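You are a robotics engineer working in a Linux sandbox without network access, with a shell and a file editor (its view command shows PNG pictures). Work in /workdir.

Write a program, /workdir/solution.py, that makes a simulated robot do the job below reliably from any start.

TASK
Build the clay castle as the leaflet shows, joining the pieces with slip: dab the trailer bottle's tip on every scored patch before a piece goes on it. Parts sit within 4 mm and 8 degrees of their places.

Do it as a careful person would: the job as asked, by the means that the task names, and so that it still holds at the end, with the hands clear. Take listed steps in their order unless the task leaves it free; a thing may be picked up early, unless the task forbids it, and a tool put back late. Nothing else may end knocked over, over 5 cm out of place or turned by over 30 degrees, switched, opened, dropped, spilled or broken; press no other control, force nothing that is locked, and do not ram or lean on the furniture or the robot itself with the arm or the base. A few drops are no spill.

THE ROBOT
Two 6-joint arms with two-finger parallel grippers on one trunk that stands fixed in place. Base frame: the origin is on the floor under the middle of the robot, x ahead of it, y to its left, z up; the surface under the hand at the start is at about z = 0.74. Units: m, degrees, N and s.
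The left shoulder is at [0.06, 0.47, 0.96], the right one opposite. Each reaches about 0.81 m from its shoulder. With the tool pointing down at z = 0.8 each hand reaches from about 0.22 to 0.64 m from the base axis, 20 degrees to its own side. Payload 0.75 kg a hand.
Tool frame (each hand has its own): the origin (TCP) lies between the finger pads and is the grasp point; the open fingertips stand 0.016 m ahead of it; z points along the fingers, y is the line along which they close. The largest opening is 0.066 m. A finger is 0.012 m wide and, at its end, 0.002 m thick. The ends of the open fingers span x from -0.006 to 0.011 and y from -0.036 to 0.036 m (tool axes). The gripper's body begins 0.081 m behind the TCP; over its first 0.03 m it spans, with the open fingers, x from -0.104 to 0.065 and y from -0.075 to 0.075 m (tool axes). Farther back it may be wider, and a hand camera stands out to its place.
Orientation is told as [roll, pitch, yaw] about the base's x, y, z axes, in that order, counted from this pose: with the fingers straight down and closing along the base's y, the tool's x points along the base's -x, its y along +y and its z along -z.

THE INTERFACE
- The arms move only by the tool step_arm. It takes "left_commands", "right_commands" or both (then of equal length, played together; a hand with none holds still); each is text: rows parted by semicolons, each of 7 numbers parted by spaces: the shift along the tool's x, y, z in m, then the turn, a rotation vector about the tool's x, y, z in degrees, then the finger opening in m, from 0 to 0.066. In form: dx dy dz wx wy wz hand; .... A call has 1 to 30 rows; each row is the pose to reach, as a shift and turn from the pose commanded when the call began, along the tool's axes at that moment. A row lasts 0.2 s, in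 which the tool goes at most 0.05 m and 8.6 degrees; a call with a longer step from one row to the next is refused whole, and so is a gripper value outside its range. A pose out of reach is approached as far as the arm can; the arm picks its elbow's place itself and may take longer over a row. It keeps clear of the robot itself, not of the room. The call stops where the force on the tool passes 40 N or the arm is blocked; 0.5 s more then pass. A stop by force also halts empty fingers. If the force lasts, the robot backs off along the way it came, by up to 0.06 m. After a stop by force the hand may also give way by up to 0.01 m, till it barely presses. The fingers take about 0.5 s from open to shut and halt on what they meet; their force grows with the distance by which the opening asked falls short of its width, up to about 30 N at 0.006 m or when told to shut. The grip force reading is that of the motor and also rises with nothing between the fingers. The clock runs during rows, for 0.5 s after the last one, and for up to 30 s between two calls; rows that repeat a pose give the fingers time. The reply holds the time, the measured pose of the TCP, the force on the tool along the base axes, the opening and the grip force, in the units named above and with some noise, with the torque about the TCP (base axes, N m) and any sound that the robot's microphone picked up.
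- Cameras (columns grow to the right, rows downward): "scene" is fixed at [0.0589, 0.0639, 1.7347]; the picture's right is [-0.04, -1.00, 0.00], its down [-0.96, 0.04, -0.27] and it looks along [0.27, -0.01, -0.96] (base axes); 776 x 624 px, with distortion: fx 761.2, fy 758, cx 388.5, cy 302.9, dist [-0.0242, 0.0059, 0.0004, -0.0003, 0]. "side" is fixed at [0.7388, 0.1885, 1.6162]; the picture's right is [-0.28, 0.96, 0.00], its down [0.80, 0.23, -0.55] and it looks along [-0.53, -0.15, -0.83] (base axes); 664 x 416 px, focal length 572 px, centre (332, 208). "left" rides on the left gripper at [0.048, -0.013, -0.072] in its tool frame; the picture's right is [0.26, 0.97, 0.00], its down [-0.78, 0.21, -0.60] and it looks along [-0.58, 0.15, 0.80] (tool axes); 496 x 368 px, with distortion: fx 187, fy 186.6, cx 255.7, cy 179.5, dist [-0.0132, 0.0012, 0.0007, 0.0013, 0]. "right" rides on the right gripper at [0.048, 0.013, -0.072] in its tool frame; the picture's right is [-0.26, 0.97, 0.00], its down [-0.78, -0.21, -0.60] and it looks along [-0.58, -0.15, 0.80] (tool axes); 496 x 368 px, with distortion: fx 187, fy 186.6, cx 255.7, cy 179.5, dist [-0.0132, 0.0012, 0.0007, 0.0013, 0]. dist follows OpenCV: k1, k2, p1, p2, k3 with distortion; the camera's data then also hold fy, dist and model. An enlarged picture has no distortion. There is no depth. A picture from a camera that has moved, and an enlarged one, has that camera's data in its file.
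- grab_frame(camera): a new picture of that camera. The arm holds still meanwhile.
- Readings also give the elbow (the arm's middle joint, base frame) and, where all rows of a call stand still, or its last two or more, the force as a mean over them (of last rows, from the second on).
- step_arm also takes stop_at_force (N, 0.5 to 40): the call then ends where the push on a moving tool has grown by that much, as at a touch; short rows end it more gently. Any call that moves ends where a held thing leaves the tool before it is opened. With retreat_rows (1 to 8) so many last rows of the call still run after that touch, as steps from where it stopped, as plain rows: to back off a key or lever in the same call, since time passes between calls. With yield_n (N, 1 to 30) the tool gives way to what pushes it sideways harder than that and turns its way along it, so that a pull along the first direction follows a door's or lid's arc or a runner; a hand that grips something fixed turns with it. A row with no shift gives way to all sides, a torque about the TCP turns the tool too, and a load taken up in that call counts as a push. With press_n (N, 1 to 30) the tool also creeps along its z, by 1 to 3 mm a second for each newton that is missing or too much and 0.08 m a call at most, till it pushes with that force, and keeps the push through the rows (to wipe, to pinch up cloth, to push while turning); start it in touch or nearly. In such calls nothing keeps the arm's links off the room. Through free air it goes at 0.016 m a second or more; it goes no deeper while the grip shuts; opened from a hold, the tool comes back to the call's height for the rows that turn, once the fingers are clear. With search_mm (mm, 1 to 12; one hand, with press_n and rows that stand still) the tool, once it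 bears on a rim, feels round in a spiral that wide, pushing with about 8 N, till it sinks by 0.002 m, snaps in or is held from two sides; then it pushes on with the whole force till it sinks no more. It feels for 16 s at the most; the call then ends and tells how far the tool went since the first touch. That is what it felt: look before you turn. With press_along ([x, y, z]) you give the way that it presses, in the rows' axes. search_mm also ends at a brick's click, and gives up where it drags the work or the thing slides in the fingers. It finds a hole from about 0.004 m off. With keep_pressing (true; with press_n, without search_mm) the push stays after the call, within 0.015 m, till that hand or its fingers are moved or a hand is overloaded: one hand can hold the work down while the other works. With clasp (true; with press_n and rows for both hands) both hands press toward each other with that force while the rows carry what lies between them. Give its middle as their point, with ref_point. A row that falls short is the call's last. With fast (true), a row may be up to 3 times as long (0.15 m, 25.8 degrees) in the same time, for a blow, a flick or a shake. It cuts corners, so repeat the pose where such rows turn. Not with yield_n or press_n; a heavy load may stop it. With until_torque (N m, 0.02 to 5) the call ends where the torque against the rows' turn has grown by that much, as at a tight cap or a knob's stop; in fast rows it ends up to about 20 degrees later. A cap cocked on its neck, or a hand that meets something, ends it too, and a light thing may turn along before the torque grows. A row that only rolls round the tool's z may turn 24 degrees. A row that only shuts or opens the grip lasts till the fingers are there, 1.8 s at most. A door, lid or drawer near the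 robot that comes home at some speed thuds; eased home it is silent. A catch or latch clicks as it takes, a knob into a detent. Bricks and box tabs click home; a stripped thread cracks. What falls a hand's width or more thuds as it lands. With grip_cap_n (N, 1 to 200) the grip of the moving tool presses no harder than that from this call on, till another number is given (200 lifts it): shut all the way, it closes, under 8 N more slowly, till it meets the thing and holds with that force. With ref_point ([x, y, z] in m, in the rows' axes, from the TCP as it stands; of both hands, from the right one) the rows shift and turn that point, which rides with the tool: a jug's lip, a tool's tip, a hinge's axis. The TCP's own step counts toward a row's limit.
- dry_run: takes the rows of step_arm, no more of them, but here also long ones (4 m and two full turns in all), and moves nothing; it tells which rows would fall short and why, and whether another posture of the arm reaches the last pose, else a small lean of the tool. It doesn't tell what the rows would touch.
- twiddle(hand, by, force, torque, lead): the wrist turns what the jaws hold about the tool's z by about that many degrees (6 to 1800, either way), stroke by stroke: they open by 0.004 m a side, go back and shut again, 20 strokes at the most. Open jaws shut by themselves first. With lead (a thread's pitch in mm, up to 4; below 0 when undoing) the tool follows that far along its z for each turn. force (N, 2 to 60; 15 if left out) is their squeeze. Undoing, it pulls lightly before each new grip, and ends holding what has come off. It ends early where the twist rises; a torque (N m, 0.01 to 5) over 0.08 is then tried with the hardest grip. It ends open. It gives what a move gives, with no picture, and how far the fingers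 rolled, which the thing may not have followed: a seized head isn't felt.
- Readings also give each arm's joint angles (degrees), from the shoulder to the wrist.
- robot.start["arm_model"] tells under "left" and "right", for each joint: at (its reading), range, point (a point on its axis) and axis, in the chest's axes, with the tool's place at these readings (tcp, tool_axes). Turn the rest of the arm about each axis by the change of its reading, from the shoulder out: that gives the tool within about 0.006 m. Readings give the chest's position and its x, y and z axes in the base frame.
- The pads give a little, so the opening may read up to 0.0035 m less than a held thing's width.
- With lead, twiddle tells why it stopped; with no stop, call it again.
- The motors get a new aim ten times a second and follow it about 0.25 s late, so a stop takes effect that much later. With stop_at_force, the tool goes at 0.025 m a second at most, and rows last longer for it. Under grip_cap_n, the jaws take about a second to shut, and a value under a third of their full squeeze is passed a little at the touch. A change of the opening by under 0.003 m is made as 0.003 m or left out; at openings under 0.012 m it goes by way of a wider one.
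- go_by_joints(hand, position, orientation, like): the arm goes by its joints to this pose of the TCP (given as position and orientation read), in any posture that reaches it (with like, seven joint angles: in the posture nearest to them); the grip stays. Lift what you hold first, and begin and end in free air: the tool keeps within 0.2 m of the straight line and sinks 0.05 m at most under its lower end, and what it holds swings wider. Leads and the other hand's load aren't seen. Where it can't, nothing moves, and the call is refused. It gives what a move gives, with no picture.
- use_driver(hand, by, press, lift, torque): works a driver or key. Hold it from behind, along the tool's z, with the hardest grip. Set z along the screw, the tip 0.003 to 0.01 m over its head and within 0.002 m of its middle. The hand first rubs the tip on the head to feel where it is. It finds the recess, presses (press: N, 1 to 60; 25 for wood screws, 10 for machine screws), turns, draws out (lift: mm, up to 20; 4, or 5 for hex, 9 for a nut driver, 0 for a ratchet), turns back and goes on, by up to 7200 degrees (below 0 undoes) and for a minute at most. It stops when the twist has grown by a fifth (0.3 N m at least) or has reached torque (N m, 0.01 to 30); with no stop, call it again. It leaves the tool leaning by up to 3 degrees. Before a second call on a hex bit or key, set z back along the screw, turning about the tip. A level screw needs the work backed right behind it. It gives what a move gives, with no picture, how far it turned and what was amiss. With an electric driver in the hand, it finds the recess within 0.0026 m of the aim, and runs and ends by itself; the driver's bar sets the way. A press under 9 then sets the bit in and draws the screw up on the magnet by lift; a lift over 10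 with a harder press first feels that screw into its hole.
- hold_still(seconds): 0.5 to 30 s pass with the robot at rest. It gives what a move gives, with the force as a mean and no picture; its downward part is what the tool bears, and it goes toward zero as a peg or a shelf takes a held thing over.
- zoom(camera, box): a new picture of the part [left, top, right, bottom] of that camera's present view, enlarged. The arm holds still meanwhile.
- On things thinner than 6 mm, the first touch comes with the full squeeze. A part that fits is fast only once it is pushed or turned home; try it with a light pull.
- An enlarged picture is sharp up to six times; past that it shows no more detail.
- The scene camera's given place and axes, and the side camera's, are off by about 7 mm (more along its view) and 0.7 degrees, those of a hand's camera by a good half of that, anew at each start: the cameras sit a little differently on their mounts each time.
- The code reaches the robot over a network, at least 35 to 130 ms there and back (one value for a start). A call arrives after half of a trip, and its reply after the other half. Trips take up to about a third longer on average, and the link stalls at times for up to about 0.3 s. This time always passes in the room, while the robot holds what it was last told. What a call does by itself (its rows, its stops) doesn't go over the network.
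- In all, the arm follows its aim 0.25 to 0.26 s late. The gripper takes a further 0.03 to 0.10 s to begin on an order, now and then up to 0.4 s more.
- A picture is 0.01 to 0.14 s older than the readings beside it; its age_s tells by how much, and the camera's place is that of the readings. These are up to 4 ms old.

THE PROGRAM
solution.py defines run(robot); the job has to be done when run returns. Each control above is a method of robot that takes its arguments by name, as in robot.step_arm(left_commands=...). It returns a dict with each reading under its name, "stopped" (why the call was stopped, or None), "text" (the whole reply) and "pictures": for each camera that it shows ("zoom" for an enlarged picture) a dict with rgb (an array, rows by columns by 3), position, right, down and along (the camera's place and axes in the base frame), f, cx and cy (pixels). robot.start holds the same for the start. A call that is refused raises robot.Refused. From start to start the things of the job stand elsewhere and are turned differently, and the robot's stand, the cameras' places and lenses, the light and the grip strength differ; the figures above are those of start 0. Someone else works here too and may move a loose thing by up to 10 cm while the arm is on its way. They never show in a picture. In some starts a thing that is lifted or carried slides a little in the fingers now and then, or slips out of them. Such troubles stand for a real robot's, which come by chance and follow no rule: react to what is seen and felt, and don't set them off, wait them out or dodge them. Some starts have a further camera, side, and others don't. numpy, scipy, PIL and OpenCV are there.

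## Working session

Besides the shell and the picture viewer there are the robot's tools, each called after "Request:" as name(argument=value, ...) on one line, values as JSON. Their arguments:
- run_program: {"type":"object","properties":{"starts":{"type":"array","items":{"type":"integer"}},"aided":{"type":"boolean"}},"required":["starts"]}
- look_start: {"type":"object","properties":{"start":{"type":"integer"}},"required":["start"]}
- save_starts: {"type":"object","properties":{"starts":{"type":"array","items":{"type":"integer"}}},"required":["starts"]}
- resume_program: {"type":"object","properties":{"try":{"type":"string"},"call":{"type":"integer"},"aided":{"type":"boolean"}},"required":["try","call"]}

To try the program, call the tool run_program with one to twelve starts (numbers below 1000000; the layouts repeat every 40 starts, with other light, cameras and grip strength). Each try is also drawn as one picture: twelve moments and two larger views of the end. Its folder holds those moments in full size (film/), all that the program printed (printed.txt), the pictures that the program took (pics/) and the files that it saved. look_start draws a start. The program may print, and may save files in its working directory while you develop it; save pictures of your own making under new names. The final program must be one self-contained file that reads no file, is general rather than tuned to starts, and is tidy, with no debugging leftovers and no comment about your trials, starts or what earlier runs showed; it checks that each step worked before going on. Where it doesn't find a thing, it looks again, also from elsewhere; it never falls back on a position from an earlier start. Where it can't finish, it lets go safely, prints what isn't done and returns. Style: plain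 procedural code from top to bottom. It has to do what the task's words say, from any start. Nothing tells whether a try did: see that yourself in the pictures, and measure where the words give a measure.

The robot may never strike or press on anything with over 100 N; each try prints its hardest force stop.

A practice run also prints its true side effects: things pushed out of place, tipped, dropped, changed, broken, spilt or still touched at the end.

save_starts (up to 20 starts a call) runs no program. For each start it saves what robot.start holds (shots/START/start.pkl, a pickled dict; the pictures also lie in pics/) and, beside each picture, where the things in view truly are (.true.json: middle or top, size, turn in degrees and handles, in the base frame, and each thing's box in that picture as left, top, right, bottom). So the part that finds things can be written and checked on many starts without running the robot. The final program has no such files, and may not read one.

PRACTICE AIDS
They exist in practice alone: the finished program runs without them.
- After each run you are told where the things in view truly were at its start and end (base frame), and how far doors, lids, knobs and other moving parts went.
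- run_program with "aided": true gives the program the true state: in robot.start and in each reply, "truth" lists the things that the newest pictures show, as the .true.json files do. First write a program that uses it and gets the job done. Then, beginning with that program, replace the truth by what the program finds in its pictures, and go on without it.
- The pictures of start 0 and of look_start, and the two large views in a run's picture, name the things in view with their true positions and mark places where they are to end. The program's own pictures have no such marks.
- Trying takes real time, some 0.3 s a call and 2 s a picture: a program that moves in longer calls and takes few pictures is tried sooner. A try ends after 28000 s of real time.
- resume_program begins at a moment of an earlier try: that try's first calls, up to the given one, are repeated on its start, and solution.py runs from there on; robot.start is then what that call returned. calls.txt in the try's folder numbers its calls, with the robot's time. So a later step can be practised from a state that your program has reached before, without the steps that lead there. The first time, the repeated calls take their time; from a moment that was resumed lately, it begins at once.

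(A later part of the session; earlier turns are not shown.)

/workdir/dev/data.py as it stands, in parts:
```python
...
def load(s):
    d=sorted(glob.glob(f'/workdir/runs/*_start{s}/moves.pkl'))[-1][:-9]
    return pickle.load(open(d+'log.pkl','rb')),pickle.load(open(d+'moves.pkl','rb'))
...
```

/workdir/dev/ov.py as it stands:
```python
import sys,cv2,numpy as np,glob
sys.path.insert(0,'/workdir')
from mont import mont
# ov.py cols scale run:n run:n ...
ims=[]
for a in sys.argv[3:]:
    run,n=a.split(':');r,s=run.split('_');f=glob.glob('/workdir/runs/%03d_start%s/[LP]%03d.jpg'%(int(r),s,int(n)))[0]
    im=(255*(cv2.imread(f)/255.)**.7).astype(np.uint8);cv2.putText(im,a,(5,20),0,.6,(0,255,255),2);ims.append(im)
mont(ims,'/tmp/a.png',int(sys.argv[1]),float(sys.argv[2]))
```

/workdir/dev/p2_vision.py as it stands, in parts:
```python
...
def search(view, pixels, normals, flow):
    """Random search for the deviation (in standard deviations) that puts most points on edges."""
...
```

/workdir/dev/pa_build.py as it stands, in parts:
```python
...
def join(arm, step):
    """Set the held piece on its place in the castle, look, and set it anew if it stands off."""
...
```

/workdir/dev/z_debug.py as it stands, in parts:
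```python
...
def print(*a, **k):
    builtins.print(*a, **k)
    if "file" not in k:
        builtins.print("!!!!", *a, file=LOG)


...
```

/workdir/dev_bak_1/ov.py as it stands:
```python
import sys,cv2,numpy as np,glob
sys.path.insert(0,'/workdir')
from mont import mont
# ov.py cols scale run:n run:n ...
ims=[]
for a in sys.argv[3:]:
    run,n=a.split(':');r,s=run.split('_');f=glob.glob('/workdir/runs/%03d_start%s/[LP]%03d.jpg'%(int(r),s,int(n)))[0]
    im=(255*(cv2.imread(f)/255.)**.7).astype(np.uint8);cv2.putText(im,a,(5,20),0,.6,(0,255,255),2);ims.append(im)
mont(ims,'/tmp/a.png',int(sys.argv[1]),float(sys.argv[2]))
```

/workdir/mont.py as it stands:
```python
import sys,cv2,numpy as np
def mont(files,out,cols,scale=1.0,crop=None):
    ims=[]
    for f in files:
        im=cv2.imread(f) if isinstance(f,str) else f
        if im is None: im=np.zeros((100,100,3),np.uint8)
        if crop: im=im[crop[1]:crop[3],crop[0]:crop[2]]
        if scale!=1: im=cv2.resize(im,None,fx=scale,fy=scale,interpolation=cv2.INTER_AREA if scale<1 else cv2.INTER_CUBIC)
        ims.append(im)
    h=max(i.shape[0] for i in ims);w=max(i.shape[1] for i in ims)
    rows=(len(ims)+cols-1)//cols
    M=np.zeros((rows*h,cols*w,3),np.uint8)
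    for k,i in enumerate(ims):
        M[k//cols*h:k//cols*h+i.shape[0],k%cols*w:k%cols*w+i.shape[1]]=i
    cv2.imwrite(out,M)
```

```bash
cd /workdir; grep "tower(.*floor(\|cone(.*floor(\|spire(.*floor(\|turret(.*floor(\|roof(.*floor(\|wall(.*floor(" runs/031_start45/log.txt | cut -c1-260;  sed -n '/join cone/,$p' runs/031_start45/log.txt | cut -c1-240
```

```text
[  216 c116 p44] L35 r q0.72 0.1s tool[-0.1 -0.2 -0.5][-0.1 -0.4 -0.1] window wall(318,0.74)[0.9 1.9 0.1][-0.1 0.2 0.2] floor(160,0.78)[-0.6 -0.2 -0.1][ 0.  0. -0.3] true-mine [-0.1  1.1  0.6]
[  221 c120 p45] L36 r q0.67 0.4s tool[0.3 0.3 0.2][-0.1 0.1 -0.2] window wall(315,0.69)[ 0.5 -1.7 -0. ][ 0. -0.1 -0.4] floor(152,0.85)[-0.4 -0.6 0. ][0. 0. 0.] true-mine [0.4 2.3 0.7]
[  248 c135 p49] L40 r q0.68 0.3s tool[-0.5 -0.3 0. ][-0.1 0.2 0. ] short wall(144,0.70)[ 2.9 -0.9 0. ][ 0. -0.  1.2] floor(345,0.72)[-0.5 0.1 -0. ][-0. -0. -0.1] true-mine [1.2 0.3 0.6]
[  253 c139 p50] L41 r q0.72 0.1s tool[ 0.2 -0.2 -0. ][0.1 0. 0. ] short wall(130,0.87)[ 0.1 -0.6 0. ][-0.1 0. -0.4] floor(345,0.74)[-0.  0.1 -0. ][-0. -0. -0.] true-mine [1.  0.4 0.6]
[  282 c157 p56] L47 r q0.53 0.3s tool[ 0. -0.3 0.2][-0. 0. 0.] short wall(188,0.55)[-0.8 0.1 -0. ][0. 0. 1.] floor(261,0.74)[-0.4 -0.3 0. ][0. 0. 0.1] true-mine [1.3 0.1 0.4]
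[  303 c170 p60] L51 r q0.54 0.3s tool[-0.2 -0.2 -0.4][-0.1 -0.  0.1] gate wall(287,0.62)[-0.3 0.7 0. ][ 0.  0.1 -0. ] floor(372,0.56)[ 1.2 -0.5 -0. ][-0. -0.1 -0.7] true-mine [0.9 0.7 0.7]
[  385 c218 p73] L64 r q0.83 0.1s tool[-0.1 0.4 0.3][-0. -0.1 -0. ] roof(435,0.87)[0.1 0.2 0. ][ 0. 0. -0.] floor(62,0.85)[-0.3 -1.9 -0. ][0. 0. 0.2] true-mine [-0.5 -3.4  0.5]
[  394 c224 p74] L65 r q0.33 0.3s tool[-0. 0. -0.][-0. 0. 0.] roof(412,0.83)[0. 0. 0.][0. 0. 0.] floor(9,0.99)[0. 0. 0.][0. 0. 0.] true-mine [0.5 2.  0.5]
[  399 c228 p75] L66 r q0.30 0.3s tool[-0. 0. -0.][-0. 0. 0.] roof(412,0.82)[0. 0. 0.][0. 0. 0.] floor(8,1.00)[0. 0. 0.][0. 0. 0.] true-mine [ 1.3 -0.3  0.5]
[  404 c232 p76] L67 r q0.23 0.3s tool[-0. 0. -0.][-0. 0. 0.] roof(411,0.81)[0. 0. 0.][0. 0. 0.] floor(7,0.90)[0. 0. 0.][0. 0. 0.] true-mine [-0.4 -0.4  0.5]
[  483 c288 p103] L80 r q0.84 0.1s tool[-0.1 0.  0.1][ 0. -0. -0.] roof(436,0.86)[-0.1 0.3 0. ][-0. 0. 0.] floor(25,0.86)[ 0.5 -0.7 -0. ][ 0.  0. -0.1] true-mine [0.3 0.4 0.5]
[  490 c293 p104] L81 r q0.42 0.3s tool[ 0. -0.  0.2][ 0. -0. 0.] roof(437,0.86)[ 0.8 -0.5 -0. ][-0.  0. -0.2] floor(12,0.98)[ 0.8 -0.  0. ][-0. -0. -0.4] true-mine [0.3 2.8 0.5]
[  561 c326 p113] L90 r q0.67 0.3s tool[-0.1 0.1 0.4][ 0. -0.  0.1] turret(180,0.69)[-0.3 0.1 -0. ][ 0. -0.  0.1] floor(565,0.84)[ 0.1 -0.1 -0. ][-0.1 0.  0. ] true-mine [0.8 2.8 0.6]
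[  692 c394 p132] L109 r q0.64 0.4s tool[-0.1 0.1 0.5][-0.1 -0.1 -0. ] spire(225,0.66)[ 0.1 -0. -0.1][ 0.1 -0.  0.3] floor(643,0.70)[ 0.1 -0.2 0. ][-0. -0.1 0.1] true-mine [0.5 2.7 0.6]
[  720 c408 p136] L113 r q0.44 0.3s tool[0. 0.5 0.1][-0.2 -0.  0. ] tower(217,0.46)[-0.6 -1.4 -0.1][0.1 0.1 0. ] floor(459,0.57)[0.3 0.1 0.1][-0.1 -0.  0.1] true-mine [ 0.4  0.8 -0.7]
[  749 c424 p141] L118 l q0.62 0.4s tool[-0.1 0.1 0.1][-0.3 0.1 -0.1] tower(212,0.64)[-1.  0.  0.2][ 0.1 -0.1 -0. ] floor(409,0.64)[ 0.6 -0.5 -0.2][-0.1 0.1 -0.1] true-mine [ 0.7 -0.4  2.1]
[  830 c467 p153] L130 r q0.59 0.3s tool[-0. -0. 1.][ 0. -0. 0.] cone(149,0.63)[ 0.1 -0.1 -0.2][ 0. -0. -0.] floor(503,0.61)[-0.2 0.2 0.1][-0.2 0.1 0.3] true-mine [-0.5  1.8 -0.3]
[  864 c484 p158] L135 r q0.58 0.3s tool[ 0.1 -0.3 -0.4][ 0. -0.1 0. ] cone(154,0.60)[0. 0.1 0.1][-0. -0. 0.] floor(253,0.68)[-0.2 -0.4 -0.1][-0.2 0. -0.3] true-mine [-0.1  0.4  2.4]
[  820 c460 p150] join cone
[  824 c461 p150]     settle miss [-0.2 -0.2 -0.8][-0.2 -0.2 -0.2] F [0.4, 0.2, 2.3]
[  824 c462 p151] L128 r q0.79/0.63 0.2s tool[-0. -1.  0.2][0. 0.2 0. ] floor(295,0.65)[-0.6 0.9 -0. ][-0. -0.1 0. ] held(180)[ 0.2 -0.7 -0.8][-0.8 -0.7 -0. ] true-mine [0.5 2.2 0.2]
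[  826 c463 p151]     settle miss [ 0.3 -0. -0.5][-0.1 0.1 0. ] F [0.0, -0.7, 1.5]
[  826 c464 p152] L129 r q0.73/0.57 0.2s tool[-0.1 0.1 -0.3][ 0. -0.  0.1] floor(318,0.59)[ 0.3 -0.1 0. ][-0.  0. -0.1] held(180)[-0. -0.  0.1][ 0.1 -0. -0. ] true-mine [0.7 1.3 0.3]
[  829 c465 p152]     settle touch miss [-1.1 1.  1.3][0.2 0. 0.1] F [0.0, -0.9, 3.7]
[  829 c465 p152]   touch_down -> -1.2 0.0s
[  830 c466 p152]     fingers 62.2 -> 62.0
[  830 c467 p153] L130 r q0.59 0.3s tool[-0. -0. 1.][ 0. -0. 0.] cone(149,0.63)[ 0.1 -0.1 -0.2][ 0. -0. -0.] floor(503,0.61)[-0.2 0.2 0.1][-0.2 0.1 0.3] true-mine [-0.5  1.8 -0.3]
[  832 c468 p153] pick cone right tilt 10 at [ 280.2 -390.8  748. ] cost 0.9
[  840 c470 p153]     settle miss [ 0.6 0.6 -0. ][ 0.  0.2 -0.1] F [0.7, -0.7, 3.2]
[  840 c471 p154] L131 r q0.93 0.1s tool[ 0.3 0.1 -0. ][-0.  0.2 -0.2] cone(108,0.95)[-0.3 -0.2 -0. ][ 0. -0. 0.]
[  843 c472 p154]     settle miss [-0.1 0.2 0.4][ 0.3 -0.4 -0.1] F [0.4, -1.4, 2.6]
[  845 c473 p154]     fingers 0.0 -> 42.1
[  846 c474 p154] join cone
[  855 c476 p154]     settle miss [-1.3 -1.2 -1.8][-0.6 0.4 0.5] F [-1.5, -2.9, 1.6]
[  855 c477 p155] L132 r q0.82/0.65 0.2s tool[-0.4 -0.6 -0.6][-0.1 0.3 -0.1] floor(262,0.67)[ 0.4 -0.2 -0. ][-0.1 -0.1 -0.5] held(176)[-0.3 -0.9 0.2][ 0.2 -0.3 -0.1] true-mine [0.4 1.4 0.9]
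[  858 c478 p155]     settle miss [0.3 0.1 0.8][ 0.3 -0.3 0. ] F [-0.7, -1.3, 1.1]
[  858 c479 p156] L133 r q0.85/0.62 0.2s tool[ 0.1 -0.5 -0.3][-0. 0. -0.] floor(276,0.64)[-0.2 -0.  0. ][-0. -0. -0.2] held(179)[ 0.1 0. -0.1][-0.2 0.3 -0.1] true-mine [-0.1  0.9 -0.2]
[  861 c480 p156]     settle miss [ 0.4 -0.4 0.5][-0.1 0.1 -0. ] F [-0.4, -1.7, 1.2]
[  861 c481 p157] L134 r q0.82/0.67 0.2s tool[ 0.1 -0.2 -0.1][ 0.1 -0. -0. ] floor(243,0.69)[-0. -0.6 -0. ][-0.1 -0. -0.1] held(179)[-0.1 -0. -0. ][ 0.2 -0.5 -0. ] true-mine [-0.1  1.7  0.9]
[  863 c482 p157]     settle touch miss [1.1 0.4 4.3][ 0.4 0. -0. ] F [-0.8, -2.0, 4.7]
[  863 c482 p157]   touch_down -> 1.8 0.0s
[  864 c483 p157]     fingers 66.0 -> 65.9
[  864 c484 p158] L135 r q0.58 0.3s tool[ 0.1 -0.3 -0.4][ 0. -0.1 0. ] cone(154,0.60)[0. 0.1 0.1][-0. -0. 0.] floor(253,0.68)[-0.2 -0.4 -0.1][-0.2 0. -0.3] true-mine [-0.1  0.4  2.4]
[  900 c487 p158] END
```

```bash
cd /workdir; python3 dev/ov.py 3 0.8 31_45:63 31_45:64 31_45:81 31_45:90 31_45:113 31_45:130
```

```text
(no output)
```

View /tmp/a.png

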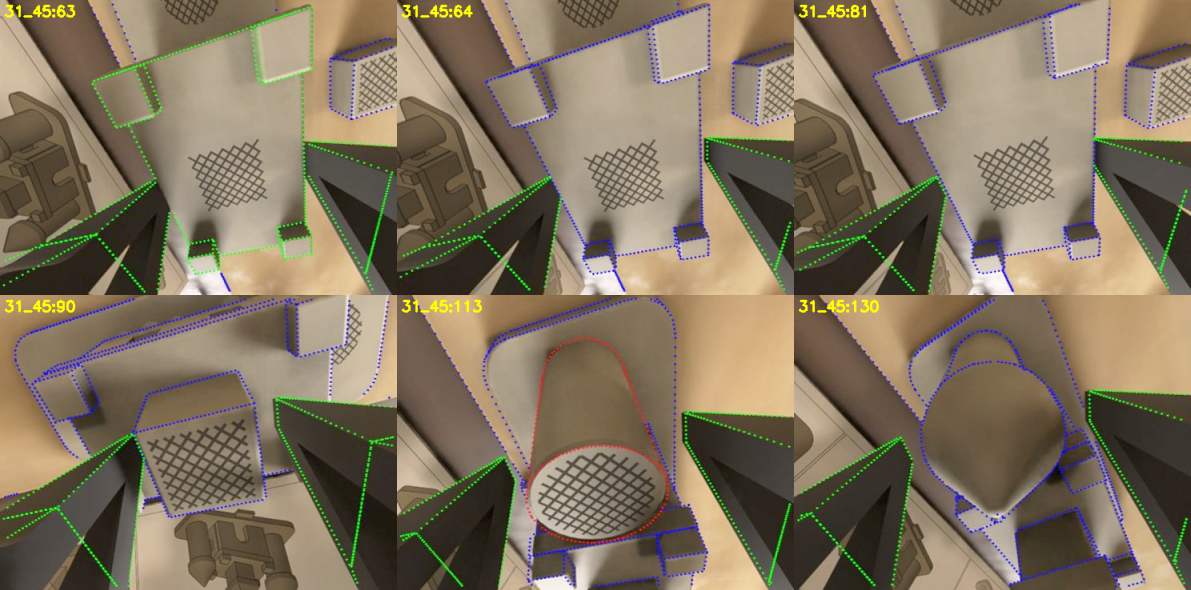

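```bash
cd /workdir; cat > dev/score.py <<'EOF'
import sys,glob,pickle,numpy as np
np.set_printoptions(precision=1,suppress=True,linewidth=220)
W={'window wall':[(0,22,90)],'gate wall':[(0,-22,90)],'short wall':[(-37,0,0),(37,0,0)],'battlement roof':[(0,0,90)],'square turret':[(0,0,0)],'pyramid spire':[(0,0,0)],'round tower':[(-68.3,0,0),(68.3,0,0)],'cone roof':[(-68.3,0,0),(68.3,0,0)]}
Z={'window wall':33,'gate wall':33,'short wall':33,'battlement roof':70,'square turret':85,'pyramid spire':116,'round tower':40,'cone roof':96}
def score(truth):
    f=[t for t in truth if t['name']=='castle floor'][0];a=np.radians(f['yaw']);R=np.array([[np.cos(a),-np.sin(a),0],[np.sin(a),np.cos(a),0],[0,0,1]]);out=[]
    for t in truth:
        if t['name'] in W:
            p=(np.array(t['centre'])-f['centre'])@R*1000+[0,-6.5,0]
            x,y,_=min(W[t['name']],key=lambda w:abs(w[0]-p[0]));e=p-[x,y,Z[t['name']]]
            turn=(t['yaw']-f['yaw']+45)%90-45 if t['name'] not in('round tower','cone roof') else 0
            out.append((t['name'].split()[0][:4],e,turn,t['tilt']))
    return out
if __name__=='__main__':
  for d in sorted(sum([glob.glob('/workdir/runs/%03d_*'%int(r)) for r in sys.argv[1:]],[])):
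    try: truth=pickle.load(open(d+'/end.pkl','rb'))
    except FileNotFoundError: truth=pickle.load(open(sorted(glob.glob(d+'/L*.pkl'))[-1],'rb'))[3]
    o=score(truth)
    print(d.split('/')[-1],len(o),'max %.1f mm %.0f deg tilt %.0f |'%(max(np.linalg.norm(e) for _,e,_,_ in o),max(abs(t) for _,_,t,_ in o),max(t for *_,t in o)),' '.join('%s(%.1f,%.1f,%.1f)'%(n,*e) for n,e,_,_ in o if np.linalg.norm(e)>1.8))
EOF
python3 dev/score.py 31; python3 -c "
import pickle;t=pickle.load(open('/workdir/runs/031_start45/L135.pkl','rb'))[3];print(t[0])"
```

```text
031_start42 11 max 2.1 mm 3 deg tilt 1 | batt(1.0,1.5,1.0)
031_start45 11 max 4.7 mm 1 deg tilt 0 | gate(1.6,-1.5,0.0) wind(3.0,-0.4,0.0) cone(4.0,1.3,-0.0) cone(3.6,-3.0,-0.0) batt(1.8,-0.4,-0.0) squa(2.8,-1.4,-0.0) pyra(3.8,-1.4,-0.0)
031_start46 11 max 2.5 mm 1 deg tilt 1 | roun(-0.3,1.5,1.0) cone(-1.3,-1.5,-0.0) batt(-2.0,0.5,-0.0) squa(-2.0,-0.5,-0.0) pyra(0.0,-2.5,-0.0)
031_start50 11 max 1.5 mm 1 deg tilt 1 | 
031_start54 11 max 3.0 mm 2 deg tilt 1 | gate(2.0,0.5,0.0) wind(0.0,2.5,0.0) roun(0.7,-1.5,1.0) cone(1.3,1.5,-0.0) pyra(3.0,-0.5,-0.0)
031_start61 11 max 2.7 mm 1 deg tilt 1 | wind(-1.0,2.5,0.0) shor(-2.0,0.5,0.0) roun(-0.7,2.5,0.0) squa(-1.0,1.5,-0.0)
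{'name': 'castle floor', 'centre': [0.438, -0.11, 0.753], 'size': [0.19, 0.093, 0.01], 'yaw': 88.0, 'tilt': 0, 'foot_top_z': [0.748, 0.758]}
```

```bash
cd /workdir; for s in 42 46 50 54 61 45; do awk -v s=$s '/\] join /{on=1;n=0;buf=$0"\n";next} on&&/\] (pick|ROUND|END|recover)/{if(n>1)printf "%s %s",s,buf;on=0} on&&/touch miss/{n++;buf=buf $0"\n"} on&&/floor\(/&&!/held/{buf=buf $0"\n"}' runs/031_start$s/log.txt; done | sed 's/ c[0-9]* p[0-9]*//; s/tool\[[^]]*\]\[[^]]*\]//; s/    settle//' | cut -c1-190 | head -120
```

```text
42 [  640] join tower
[  651]  touch miss [-0.5 -1.3 0.2][-0.2 0.4 -0.2] F [-1.2, -1.4, 2.1]
[  653]  touch miss [-1.7 -0.3 3.1][ 0.2 0.4 -0.1] F [-6.0, -8.0, 5.6]
[  656]  touch miss [-0.3 -0.2 0.4][ 0.2 0.2 -0. ] F [1.7, 0.5, 5.3]
[  658]  touch miss [ 0.2 -0.4 2.9][ 0.3 0.2 -0. ] F [-1.6, -2.2, 7.2]
[  659] L96 r q0.57 0.3s  tower(191,0.59)[-0.2 0.2 0.1][ 0.1 -0.1 0. ] floor(463,0.63)[-0.1 -0.3 -0.1][-0.  0. -0.2] true-mine [ 0.6 -0.7  0.7]
46 [  459] join turret
[  478]  touch miss [0.2 0. 1.1][0. 0.1 0.2] F [2.7, 0.1, 3.3]
[  480]  touch miss [ 0.3 -1.  4.1][-0.2 0.1 0. ] F [0.8, 0.5, 6.5]
[  481] L71 l q0.57 0.3s  turret(165,0.59)[ 0.4 0.8 -0. ][-0.  0.  0.2] floor(414,0.71)[-1.7 0.6 0. ][-0. -0.1 -0.2] true-mine [-0.8  0.5  0.6]
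[  485]  touch miss [1.1 0.6 2.7][0.1 0. 0.1] F [-1.3, 2.5, 5.1]
[  487] L72 l q0.68 0.3s  turret(164,0.70)[ 0.2 -0.4 -0. ][ 0.  0. -0.4] floor(433,0.72)[0.1 0.2 0. ][-0. -0. -0.] true-mine [-1.4  1.   0.6]
54 [  254] join short wall
[  264]  touch miss [0.1 0.2 1.8][ 0. -0.3 0. ] F [1.8, 4.8, 7.2]
[  265] L41 r q0.72 0.1s  short wall(207,0.82)[-1. -0.9 -0. ][-0.1 0. -4.1] floor(302,0.74)[0.3 0.5 0. ][ 0. -0.1 -0. ] true-mine [-0.5  1.   0.7]
[  268]  touch miss [0.6 0.5 2.3][ 0.2 -0.4 0.1] F [0.7, 0.4, 3.0]
[  269] L42 r q0.75 0.1s  short wall(210,0.77)[-0.2 -0.1 -0. ][0. 0. 1.5] floor(303,0.92)[ 0. -0.3 -0. ][-0. -0.  0.1] true-mine [-0.1 -0.8  0.6]
54 [  310] join gate wall
[  322]  touch miss [1.4 0.1 3.8][-0.3 0. -0.2] F [1.5, 0.3, 11.0]
[  323] L53 l q0.64 0.4s  gate wall(288,0.77)[ 0. -0.2 0.1][0.1 0.1 0.2] floor(435,0.66)[-0.3 0.1 -0.1][-0. -0.1 -0.2] true-mine [ 0.6 -1.4  0.5]
[  327]  touch miss [0.8 0. 3. ][-0.2 0.1 -0.2] F [2.2, 0.3, 6.0]
[  328] L54 l q0.62 0.5s  gate wall(287,0.75)[0.1 0.4 0.1][0.1 0.1 0. ] floor(426,0.64)[-1.1 0.4 -0.1][-0. -0. -0.3] true-mine [ 0.3 -0.7  0.5]
61 [  232] join window wall
[  240]  touch miss [ 0.6 -2.2 2.6][-0.5 0.  0.1] F [6.4, -6.8, 5.3]
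[  243]  touch miss [ 0.9 -0.5 2.5][-0.2 0.  0.2] F [2.5, -0.7, 4.5]
[  244] L36 l q0.81 0.1s  window wall(295,0.83)[ 0.3 0.2 -0. ][-0. -0.1 0.6] floor(126,0.88)[-0.6 0.2 0. ][-0. 0. 0.] true-mine [0.4 0.2 0.6]
61 [  301] join short wall
[  311]  touch miss [1.3 0.1 2.2][ 0.1 -0.2 -0.1] F [2.5, 2.0, 2.2]
[  314]  touch miss [0.7 0.9 1.4][-0. -0.4 -0.1] F [2.6, 0.9, 4.1]
[  315] L46 r q0.74 0.1s  short wall(198,0.76)[-1.1 0.5 -0. ][ 0. -0. -0.4] floor(294,0.78)[-0.6 -0.2 0. ][ 0.1 -0. -0.2] true-mine [0.7 0.4 0.5]
61 [  675] join tower
[  689]  touch miss [ 0.6 -0.  0.8][-0.1 -0.1 0.1] F [1.2, 1.7, 5.8]
[  691]  touch miss [ 0.2 -2.5 3.7][-0.4 -0.1 0.2] F [4.5, -3.3, 8.5]
[  693]  touch miss [ 1.6 -0.7 0.9][-0.3 -0.1 0.1] F [1.9, -0.8, 2.6]
[  695]  touch miss [ 1.3 -1.  3.8][-0.5 -0.1 -0. ] F [0.4, 1.2, 4.9]
[  696] L95 l q0.57 0.4s  tower(193,0.71)[-0.1 1.1 0.1][ 0. -0.1 -0. ] floor(446,0.59)[-0.3 0.3 -0.1][-0.  0.1 -0.2] true-mine [0.4 0.1 0.1]
61 [  716] join tower
[  728]  touch miss [ 0. -0.5 0.1][-0.4 -0.1 0. ] F [2.5, 0.7, 4.6]
[  730]  touch miss [0.5 0.9 3.1][ 0.1 0.2 -0. ] F [2.6, 0.6, 9.2]
[  732] L100 r q0.63 0.3s  tower(194,0.71)[-0.5 -0.8 0.1][ 0.1 -0. -0. ] floor(455,0.65)[ 0.1 0.3 -0.1][-0.  0.  0.2] true-mine [-0.1  0.3  1. ]
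45 [  205] join window wall
[  213]  touch miss [1.4 2.5 4.1][ 0.6 -0.3 -0.1] F [1.3, -1.6, 6.7]
[  216]  touch miss [0.8 1.9 4.1][ 0.3 -0. -0. ] F [0.2, -1.2, 7.0]
[  216] L35 r q0.72 0.1s  window wall(318,0.74)[0.9 1.9 0.1][-0.1 0.2 0.2] floor(160,0.78)[-0.6 -0.2 -0.1][ 0.  0. -0.3] true-mine [-0.1  1.1  0.6]
[  220]  touch miss [0.7 1.8 2.5][ 0.5 -0.1 -0.2] F [0.7, -2.2, 8.5]
[  221] L36 r q0.67 0.4s  window wall(315,0.69)[ 0.5 -1.7 -0. ][ 0. -0.1 -0.4] floor(152,0.85)[-0.4 -0.6 0. ][0. 0. 0.] true-mine [0.4 2.3 0.7]
45 [  236] join short wall
[  248]  touch miss [-0.4 0.6 4.9][-0.1 0.3 0.1] F [-2.3, -2.3, 11.1]
[  248] L40 r q0.68 0.3s  short wall(144,0.70)[ 2.9 -0.9 0. ][ 0. -0.  1.2] floor(345,0.72)[-0.5 0.1 -0. ][-0. -0. -0.1] true-mine [1.2 0.3 0.6]
[  252]  touch miss [-0.3 1.  2.5][0.2 0.2 0.1] F [-0.1, -1.2, 8.6]
[  253] L41 r q0.72 0.1s  short wall(130,0.87)[ 0.1 -0.6 0. ][-0.1 0. -0.4] floor(345,0.74)[-0.  0.1 -0. ][-0. -0. -0.] true-mine [1.  0.4 0.6]
45 [  265] join short wall
[  279]  touch miss [-0.6 0.3 1.3][-0. -0. -0.5] F [-0.6, -0.7, 4.2]
[  281]  touch miss [-0.4 0.3 4.2][ 0.2 0.3 -0.3] F [0.9, 0.9, 7.7]
[  282] L47 r q0.53 0.3s  short wall(188,0.55)[-0.8 0.1 -0. ][0. 0. 1.] floor(261,0.74)[-0.4 -0.3 0. ][0. 0. 0.1] true-mine [1.3 0.1 0.4]
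45 [  375] join roof
[  384]  touch miss [0.1 0.4 2.2][0. 0. 0.1] F [1.4, 0.5, 6.2]
[  385] L64 r q0.83 0.1s  roof(435,0.87)[0.1 0.2 0. ][ 0. 0. -0.] floor(62,0.85)[-0.3 -1.9 -0. ][0. 0. 0.2] true-mine [-0.5 -3.4  0.5]
[  389]  touch miss [-2.9 0.1 1.9][-0.4 0.5 0. ] F [-3.3, -4.0, 7.3]
[  391]  touch miss [-2.3 -1.4 2.1][-0.3 0.5 -0.2] F [0.7, 0.6, 11.2]
[  393]  touch miss [-2.3 -2.5 2.1][-0.5 0.6 -0.2] F [-4.1, -3.7, 9.3]
[  394] L65 r q0.33 0.3s  roof(412,0.83)[0. 0. 0.][0. 0. 0.] floor(9,0.99)[0. 0. 0.][0. 0. 0.] true-mine [0.5 2.  0.5]
[  398]  touch miss [-2.5 -1.3 2.9][-0.2 0.3 -0.1] F [-3.3, -2.8, 6.6]
[  399] L66 r q0.30 0.3s  roof(412,0.82)[0. 0. 0.][0. 0. 0.] floor(8,1.00)[0. 0. 0.][0. 0. 0.] true-mine [ 1.3 -0.3  0.5]
[  403]  touch miss [-0.9 -1.  2.7][-0.2 0.1 0.1] F [-1.3, -1.5, 9.2]
[  404] L67 r q0.23 0.3s  roof(411,0.81)[0. 0. 0.][0. 0. 0.] floor(7,0.90)[0. 0. 0.][0. 0. 0.] true-mine [-0.4 -0.4  0.5]
45 [  472] join roof
[  482]  touch miss [0.2 0.7 2.3][-0. -0.  0.1] F [2.3, 0.6, 7.4]
[  483] L80 r q0.84 0.1s  roof(436,0.86)[-0.1 0.3 0. ][-0. 0. 0.] floor(25,0.86)[ 0.5 -0.7 -0. ][ 0.  0. -0.1] true-mine [0.3 0.4 0.5]
[  487]  touch miss [-3.3 -1.4 1.8][-0.6 0.6 0.1] F [-1.6, -1.9, 11.1]
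[  489]  touch miss [-2.1 -1.  2.1][-0.1 0.5 0.1] F [-0.1, -1.7, 7.4]
[  490] L81 r q0.42 0.3s  roof(437,0.86)[ 0.8 -0.5 -0. ][-0.  0. -0.2] floor(12,0.98)[ 0.8 -0.  0. ][-0. -0. -0.4] true-mine [0.3 2.8 0.5]
```

```bash
cd /workdir; grep -B7 -A4 "lost its hold" runs/0{29,30}_*/log.txt | cut -c1-210 | sed 's/runs.//; s/.log.txt//'; grep -h "left the tool" runs/*/calls.txt | head -3 | cut -c1-300
```

```text
030_start43-[  108 c48 p21]     fingers 33.6 -> 33.1
030_start43-[  109 c50 p22] L14 l q0.59 0.3s tool[-0.1 -0.2 -0.2][ 0. -0.1 -0. ] short wall(169,0.61)[-0.  0.3 0. ][-0.1 0.1 0.2]
030_start43-[  109 c50 p22] pick bottle right tilt 20 at [ 447.2 -462.5  760. ] cost 0.1
030_start43-[  121 c52 p22]     settle miss [ 1.2 0.4 -2.3][-0. -0.1 0.1] F [0.3, -0.1, 3.5]
030_start43-[  121 c53 p23] L15 r q0.95 0.1s tool[ 0.1 -0.5 0.2][-0.2 0.1 0. ] bottle(185,0.97)[-0.3 0.7 0.3][0.2 0.2 0. ]
030_start43-[  124 c54 p23]     settle miss [ 0.7 -0.3 -0.5][-0.1 0.1 -0.4] F [0.8, -1.0, 2.0]
030_start43-[  125 c55 p23]     fingers 0.0 -> 37.1
030_start43:!!!! 127 s: the right hand lost its hold
030_start43-[  127 c56 p23] recover 
030_start43-[  133 c65 p30] P16 0.3s lost [] tipped [('bottle', 0), ('turret', 1), ('cone', 0)] unknown []
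030_start43-[  133 c65 p30] ROUND ['window wall', 'short wall', 'short wall', 'gate wall']
030_start43-[  133 c65 p30] pick bottle right tilt 20 at [ 447.2 -462.5  760. ] cost 0.1
--
030_start54-[  344 c190 p69] ROUND ['roof']
030_start54-[  344 c190 p69] pick roof right tilt 0 at [ 491.2 -188.   748. ] cost 6.3
030_start54-[  354 c192 p69]     settle miss [2.9 0.6 0.1][-0.3 -0.1 0.3] F [0.4, -0.5, 2.6]
030_start54-[  354 c193 p70] L56 r q0.81 0.1s tool[ 0.3 -0.1 -0.5][0. 0.1 0. ] roof(445,0.83)[0. 0.3 0. ][-0. -0.  0.1]
030_start54-[  356 c194 p70]     settle miss [-1.2 0.5 0.3][ 0. -0.2 -0.2] F [1.2, 0.6, 2.4]
030_start54-[  358 c195 p70]     fingers 0.0 -> 57.2
030_start54-[  359 c196 p70] put_down roof on board
030_start54:!!!! 361 s: the right hand lost its hold
030_start54-[  361 c197 p70] recover 
030_start54-[  366 c206 p77] P57 1.4s lost [] tipped [('bottle', 0), ('spire', 1), ('tower', 1)] unknown []
030_start54-[  366 c206 p77] ROUND ['roof']
030_start54-[  366 c206 p77] pick bottle right tilt 20 at [ 439.2 -300.   760. ] cost 0.1grep: runs/029_*/log.txt: No such file or directory
```

```bash
cd /workdir; python3 - <<'EOF'
import glob,re
import numpy as np
# large changes of the grip between looks
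for f in sorted(glob.glob('runs/0[23][9013]_*/log.txt')):
    L=open(f).read().split('\n');ctx=''
    for i,l in enumerate(L):
        if '] pick' in l: ctx=l[:60];k=0
        m=re.search(r'held\((\d+)\)\[([^\]]*)\]\[([^\]]*)\]',l)
        if m:
            k+=1
            a=np.array(m[2].split(),float);b=np.array(m[3].split(),float)
            if np.linalg.norm(a)>2.5 or np.linalg.norm(b)>3.5: print(f[5:16],ctx,'|',l[:24],k,m[0])
EOF
```

```text
030_start42 [  168 c79 p37] pick bottle right tilt 20 at [ 377.5 -412.7  | [  206 c96 p41] L32 r q0 3 held(173)[ 2.4 0.6 -1.1][-0.2 1.4 0.3]
030_start42 [  324 c169 p68] pick short wall right tilt 0 at [290.4 -19. | [  339 c176 p70] L54 r q 1 held(153)[-0.3 -0.4 2.8][-0.1 1. -0.8]
030_start42 [  351 c183 p72] pick short wall right tilt 0 at [ 327.4 -24 | [  369 c192 p75] L59 r q 2 held(173)[ 2.3 0. -1.6][0.7 1.5 0.9]
030_start43 [  133 c65 p30] pick bottle right tilt 20 at [ 447.2 -462.5  | [  199 c103 p42] L28 r q 9 held(175)[ 2.2 0.9 -0.8][-0.5 1.6 0.3]
030_start43 [  486 c265 p89] pick turret right tilt 1 at [ 528.  -310.5  | [  504 c275 p92] L78 r q 1 held(201)[ 2.5 -0.1 5.5][ 0.9 -2.1 -0.1]
030_start43 [  486 c265 p89] pick turret right tilt 1 at [ 528.  -310.5  | [  507 c277 p93] L79 r q 2 held(163)[-1.7 0.3 6.2][-0.3 0.9 -0.4]
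030_start43 [  486 c265 p89] pick turret right tilt 1 at [ 528.  -310.5  | [  509 c279 p94] L80 r q 3 held(142)[-0.7 -0.4 2.7][0.4 0.5 0.7]
030_start43 [  517 c285 p96] pick bottle right tilt 20 at [ 448.1 -460.4 | [  598 c322 p107] L93 r  10 held(239)[-3.1 0.1 3.9][-0. -1.8 0.1]
030_start43 [  630 c341 p112] pick tower right tilt 0 at [321.6  -6.1 74 | [  652 c350 p114] L100 r 1 held(219)[-0.7 0.2 4.6][-0.5 1.2 -0.1]
030_start43 [  701 c376 p121] pick bottle right tilt 20 at [ 448.  -460. | [  745 c401 p129] L115 r 7 held(248)[1.5 0.2 2. ][-0.3 0.5 -0.1]
030_start43 [  753 c406 p130] pick cone right tilt 0 at [ 310.2 -143.2   | [  770 c414 p132] L118 r 1 held(151)[ 0.2 -0.2 -0.1][-0.3 3.7 -0. ]
030_start46 [   98 c46 p22] pick bottle right tilt 20 at [ 413.4 -289.1  | [  178 c90 p35] L25 r q0 12 held(195)[ 5.7 0.5 -2.3][-0.3 3.3 0.1]
030_start46 [  529 c276 p88] pick bottle right tilt 30 at [ 412.  -290.4 | [  572 c294 p93] L83 r q 4 held(202)[-2.4 -1.1 3.2][ 0.7 -2.1 -0.1]
030_start46 [  529 c276 p88] pick bottle right tilt 30 at [ 412.  -290.4 | [  594 c306 p97] L87 r q 8 held(204)[ 1.7 0.7 -2.2][-0.3 1.4 0.2]
030_start54 [  115 c64 p32] pick bottle right tilt 20 at [ 440.3 -301.8  | [  155 c81 p36] L22 r q0 3 held(206)[2.9 0.2 0.4][-0.1 1.2 0.1]
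030_start54 [  115 c64 p32] pick bottle right tilt 20 at [ 440.3 -301.8  | [  210 c117 p48] L34 r q 15 held(202)[ 4.3 -0.3 -1.8][0.3 2.5 0.2]
030_start54 [  284 c155 p58] pick short wall right tilt 20 at [320.  35. | [  301 c163 p60] L46 r q 1 held(199)[0.6 0. 3.7][-0.1 -1.8 -0.3]
030_start54 [  366 c206 p77] pick bottle right tilt 20 at [ 439.2 -300.  | [  428 c237 p86] L66 r q 7 held(232)[-2.5 0.3 6.3][-0.2 -2.  0. ]
030_start54 [  436 c242 p87] pick roof right tilt 20 at [ 473.9 -191.4   | [  452 c249 p89] L69 r q 1 held(649)[ 2.1 -0.1 -1.7][-2.3 0.3 -6.3]
030_start54 [  513 c279 p98] pick turret left tilt 30 at [380.8  82.5 74 | [  539 c290 p101] L81 l  1 held(175)[5.2 0.6 3. ][-1.1 9.6 -0.6]
031_start42 [  134 c58 p26] pick bottle right tilt 20 at [ 377.5 -412.6  | [  230 c111 p42] L33 r q 15 held(264)[ 2.5 -0. -1.1][-0.  1.5 -0. ]
031_start42 [  342 c175 p62] pick bottle right tilt 20 at [ 377.8 -412.6 | [  371 c191 p66] L57 r q 3 held(235)[ 2.4 -0.1 -1. ][0.1 1.4 0.3]
031_start42 [  511 c260 p86] pick bottle right tilt 20 at [ 376.4 -412.5 | [  550 c276 p90] L81 r q 3 held(271)[ 3.9 0.6 -1.4][-0.3 2.2 0.3]
031_start45 [   93 c44 p23] pick bottle right tilt 20 at [ 388.5 -421.8  | [  127 c61 p27] L18 r q0 3 held(264)[ 3.6 0.4 -1.6][-0.8 2. -1.3]
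031_start45 [  193 c102 p40] pick window wall right tilt 30 at [438.3  3 | [  209 c110 p42] L33 r q 1 held(351)[ 0.8 -0.3 -3. ][0.3 0. 0.1]
031_start45 [  223 c121 p45] pick short wall right tilt 0 at [ 300.1 -17 | [  245 c132 p48] L39 r q 2 held(218)[ 5.8 0.2 -2.6][0.4 5.3 0.4]
031_start45 [  255 c140 p50] pick short wall right tilt 0 at [ 272.2 -12 | [  274 c151 p54] L45 r q 3 held(184)[ 1.3 -0. -2.3][ 0.9 -0.9 1.8]
031_start45 [  255 c140 p50] pick short wall right tilt 0 at [ 272.2 -12 | [  277 c153 p55] L46 r q 4 held(176)[-1.3 0.  2.2][-0.9 0.9 -1.8]
031_start45 [  590 c342 p117] pick bottle right tilt 20 at [ 389.5 -419. | [  619 c357 p121] L98 r  3 held(259)[ 3.6 0.2 -1.4][-0.1 2.1 0. ]
031_start45 [  590 c342 p117] pick bottle right tilt 20 at [ 389.5 -419. | [  638 c367 p124] L101 r 6 held(280)[ 4.1 -0.4 -1.7][ 0.1 2.5 -0.4]
031_start46 [   93 c46 p22] pick bottle right tilt 20 at [ 413.4 -289.1  | [  131 c63 p26] L16 r q0 3 held(282)[ 4.  0.5 -1.4][-0.3 2.3 0. ]
031_start46 [  511 c268 p85] pick bottle right tilt 30 at [ 414.3 -289.5 | [  581 c302 p95] L85 r q 9 held(263)[ 2.4 -0.2 -1.6][0.1 1.4 0. ]
031_start50 [  176 c91 p36] pick bottle right tilt 20 at [ 500.8 -373.4  | [  269 c144 p52] L41 r q 15 held(274)[ 2.5 0.4 -1. ][-0.1 1.3 0.2]
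031_start54 [  459 c248 p79] pick bottle right tilt 20 at [ 441.4 -301.  | [  502 c267 p85] L77 r q 4 held(242)[2.5 0.1 2.8][-0.2 0.5 -0.3]
031_start54 [  648 c344 p107] pick spire left tilt 39 at [303.  154.3 75 | [  671 c353 p109] L101 l 1 held(235)[4.8 0.2 5.2][-1.1 0.5 -0.2]
031_start61 [  245 c121 p41] pick short wall left tilt 29 at [352.1 303. | [  274 c132 p44] L39 l q 2 held(99)[ 3.3 -1.3 0.1][ 1.3 1.7 -0.2]
031_start61 [  245 c121 p41] pick short wall left tilt 29 at [352.1 303. | [  276 c134 p45] L40 l q 3 held(95)[-3.5 1.3 0.2][-1.2 -1.8 0.2]
031_start61 [  513 c250 p76] pick tower left tilt 20 at [356.  258.4 748 | [  537 c258 p78] L73 l q 1 held(227)[0.7 0.5 2.6][-0.1 0.5 -0.6]
```

```bash
cd /workdir; for s in 42 45 50; do awk -v s=$s '/\] dab_patch|\] put_down/{if(on)printf "31_%s:%s ",s,last; on=/dab_patch/} / L[0-9]+ /{match($0,/ L[0-9]+ /);last=substr($0,RSTART+2,RLENGTH-3)}' runs/031_start$s/log.txt; echo; done > /tmp/l.txt; cat /tmp/l.txt; python3 - <<'EOF'
import sys,pickle,cv2,numpy as np
sys.path.insert(0,'/workdir')
from mont import mont
ims=[]
for a in open('/tmp/l.txt').read().split()[:13]+open('/tmp/l.txt').read().split()[26:33]:
    r,n=a.split(':');png=pickle.load(open('/workdir/runs/031_start%s/L%03d.pkl'%(r[3:],int(n)),'rb'))[2]
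    im=cv2.imdecode(png,1)[...,::-1].copy();cv2.putText(im,a,(5,20),0,.6,(0,255,255),2);ims.append(im)
mont(ims,'/tmp/a.png',4,0.8)
EOF
```

```text
31_42:21 31_42:24 31_42:27 31_42:30 31_42:33 31_42:57 31_42:60 31_42:70 31_42:81 31_42:84 31_42:87 31_42:105 31_42:108 
31_45:18 31_45:21 31_45:24 31_45:27 31_45:30 31_45:55 31_45:58 31_45:85 31_45:98 31_45:101 31_45:104 31_45:122 31_45:125 
31_50:29 31_50:32 31_50:35 31_50:38 31_50:41 31_50:62 31_50:65 31_50:77 31_50:88 31_50:91 31_50:94 31_50:114 31_50:117 
```

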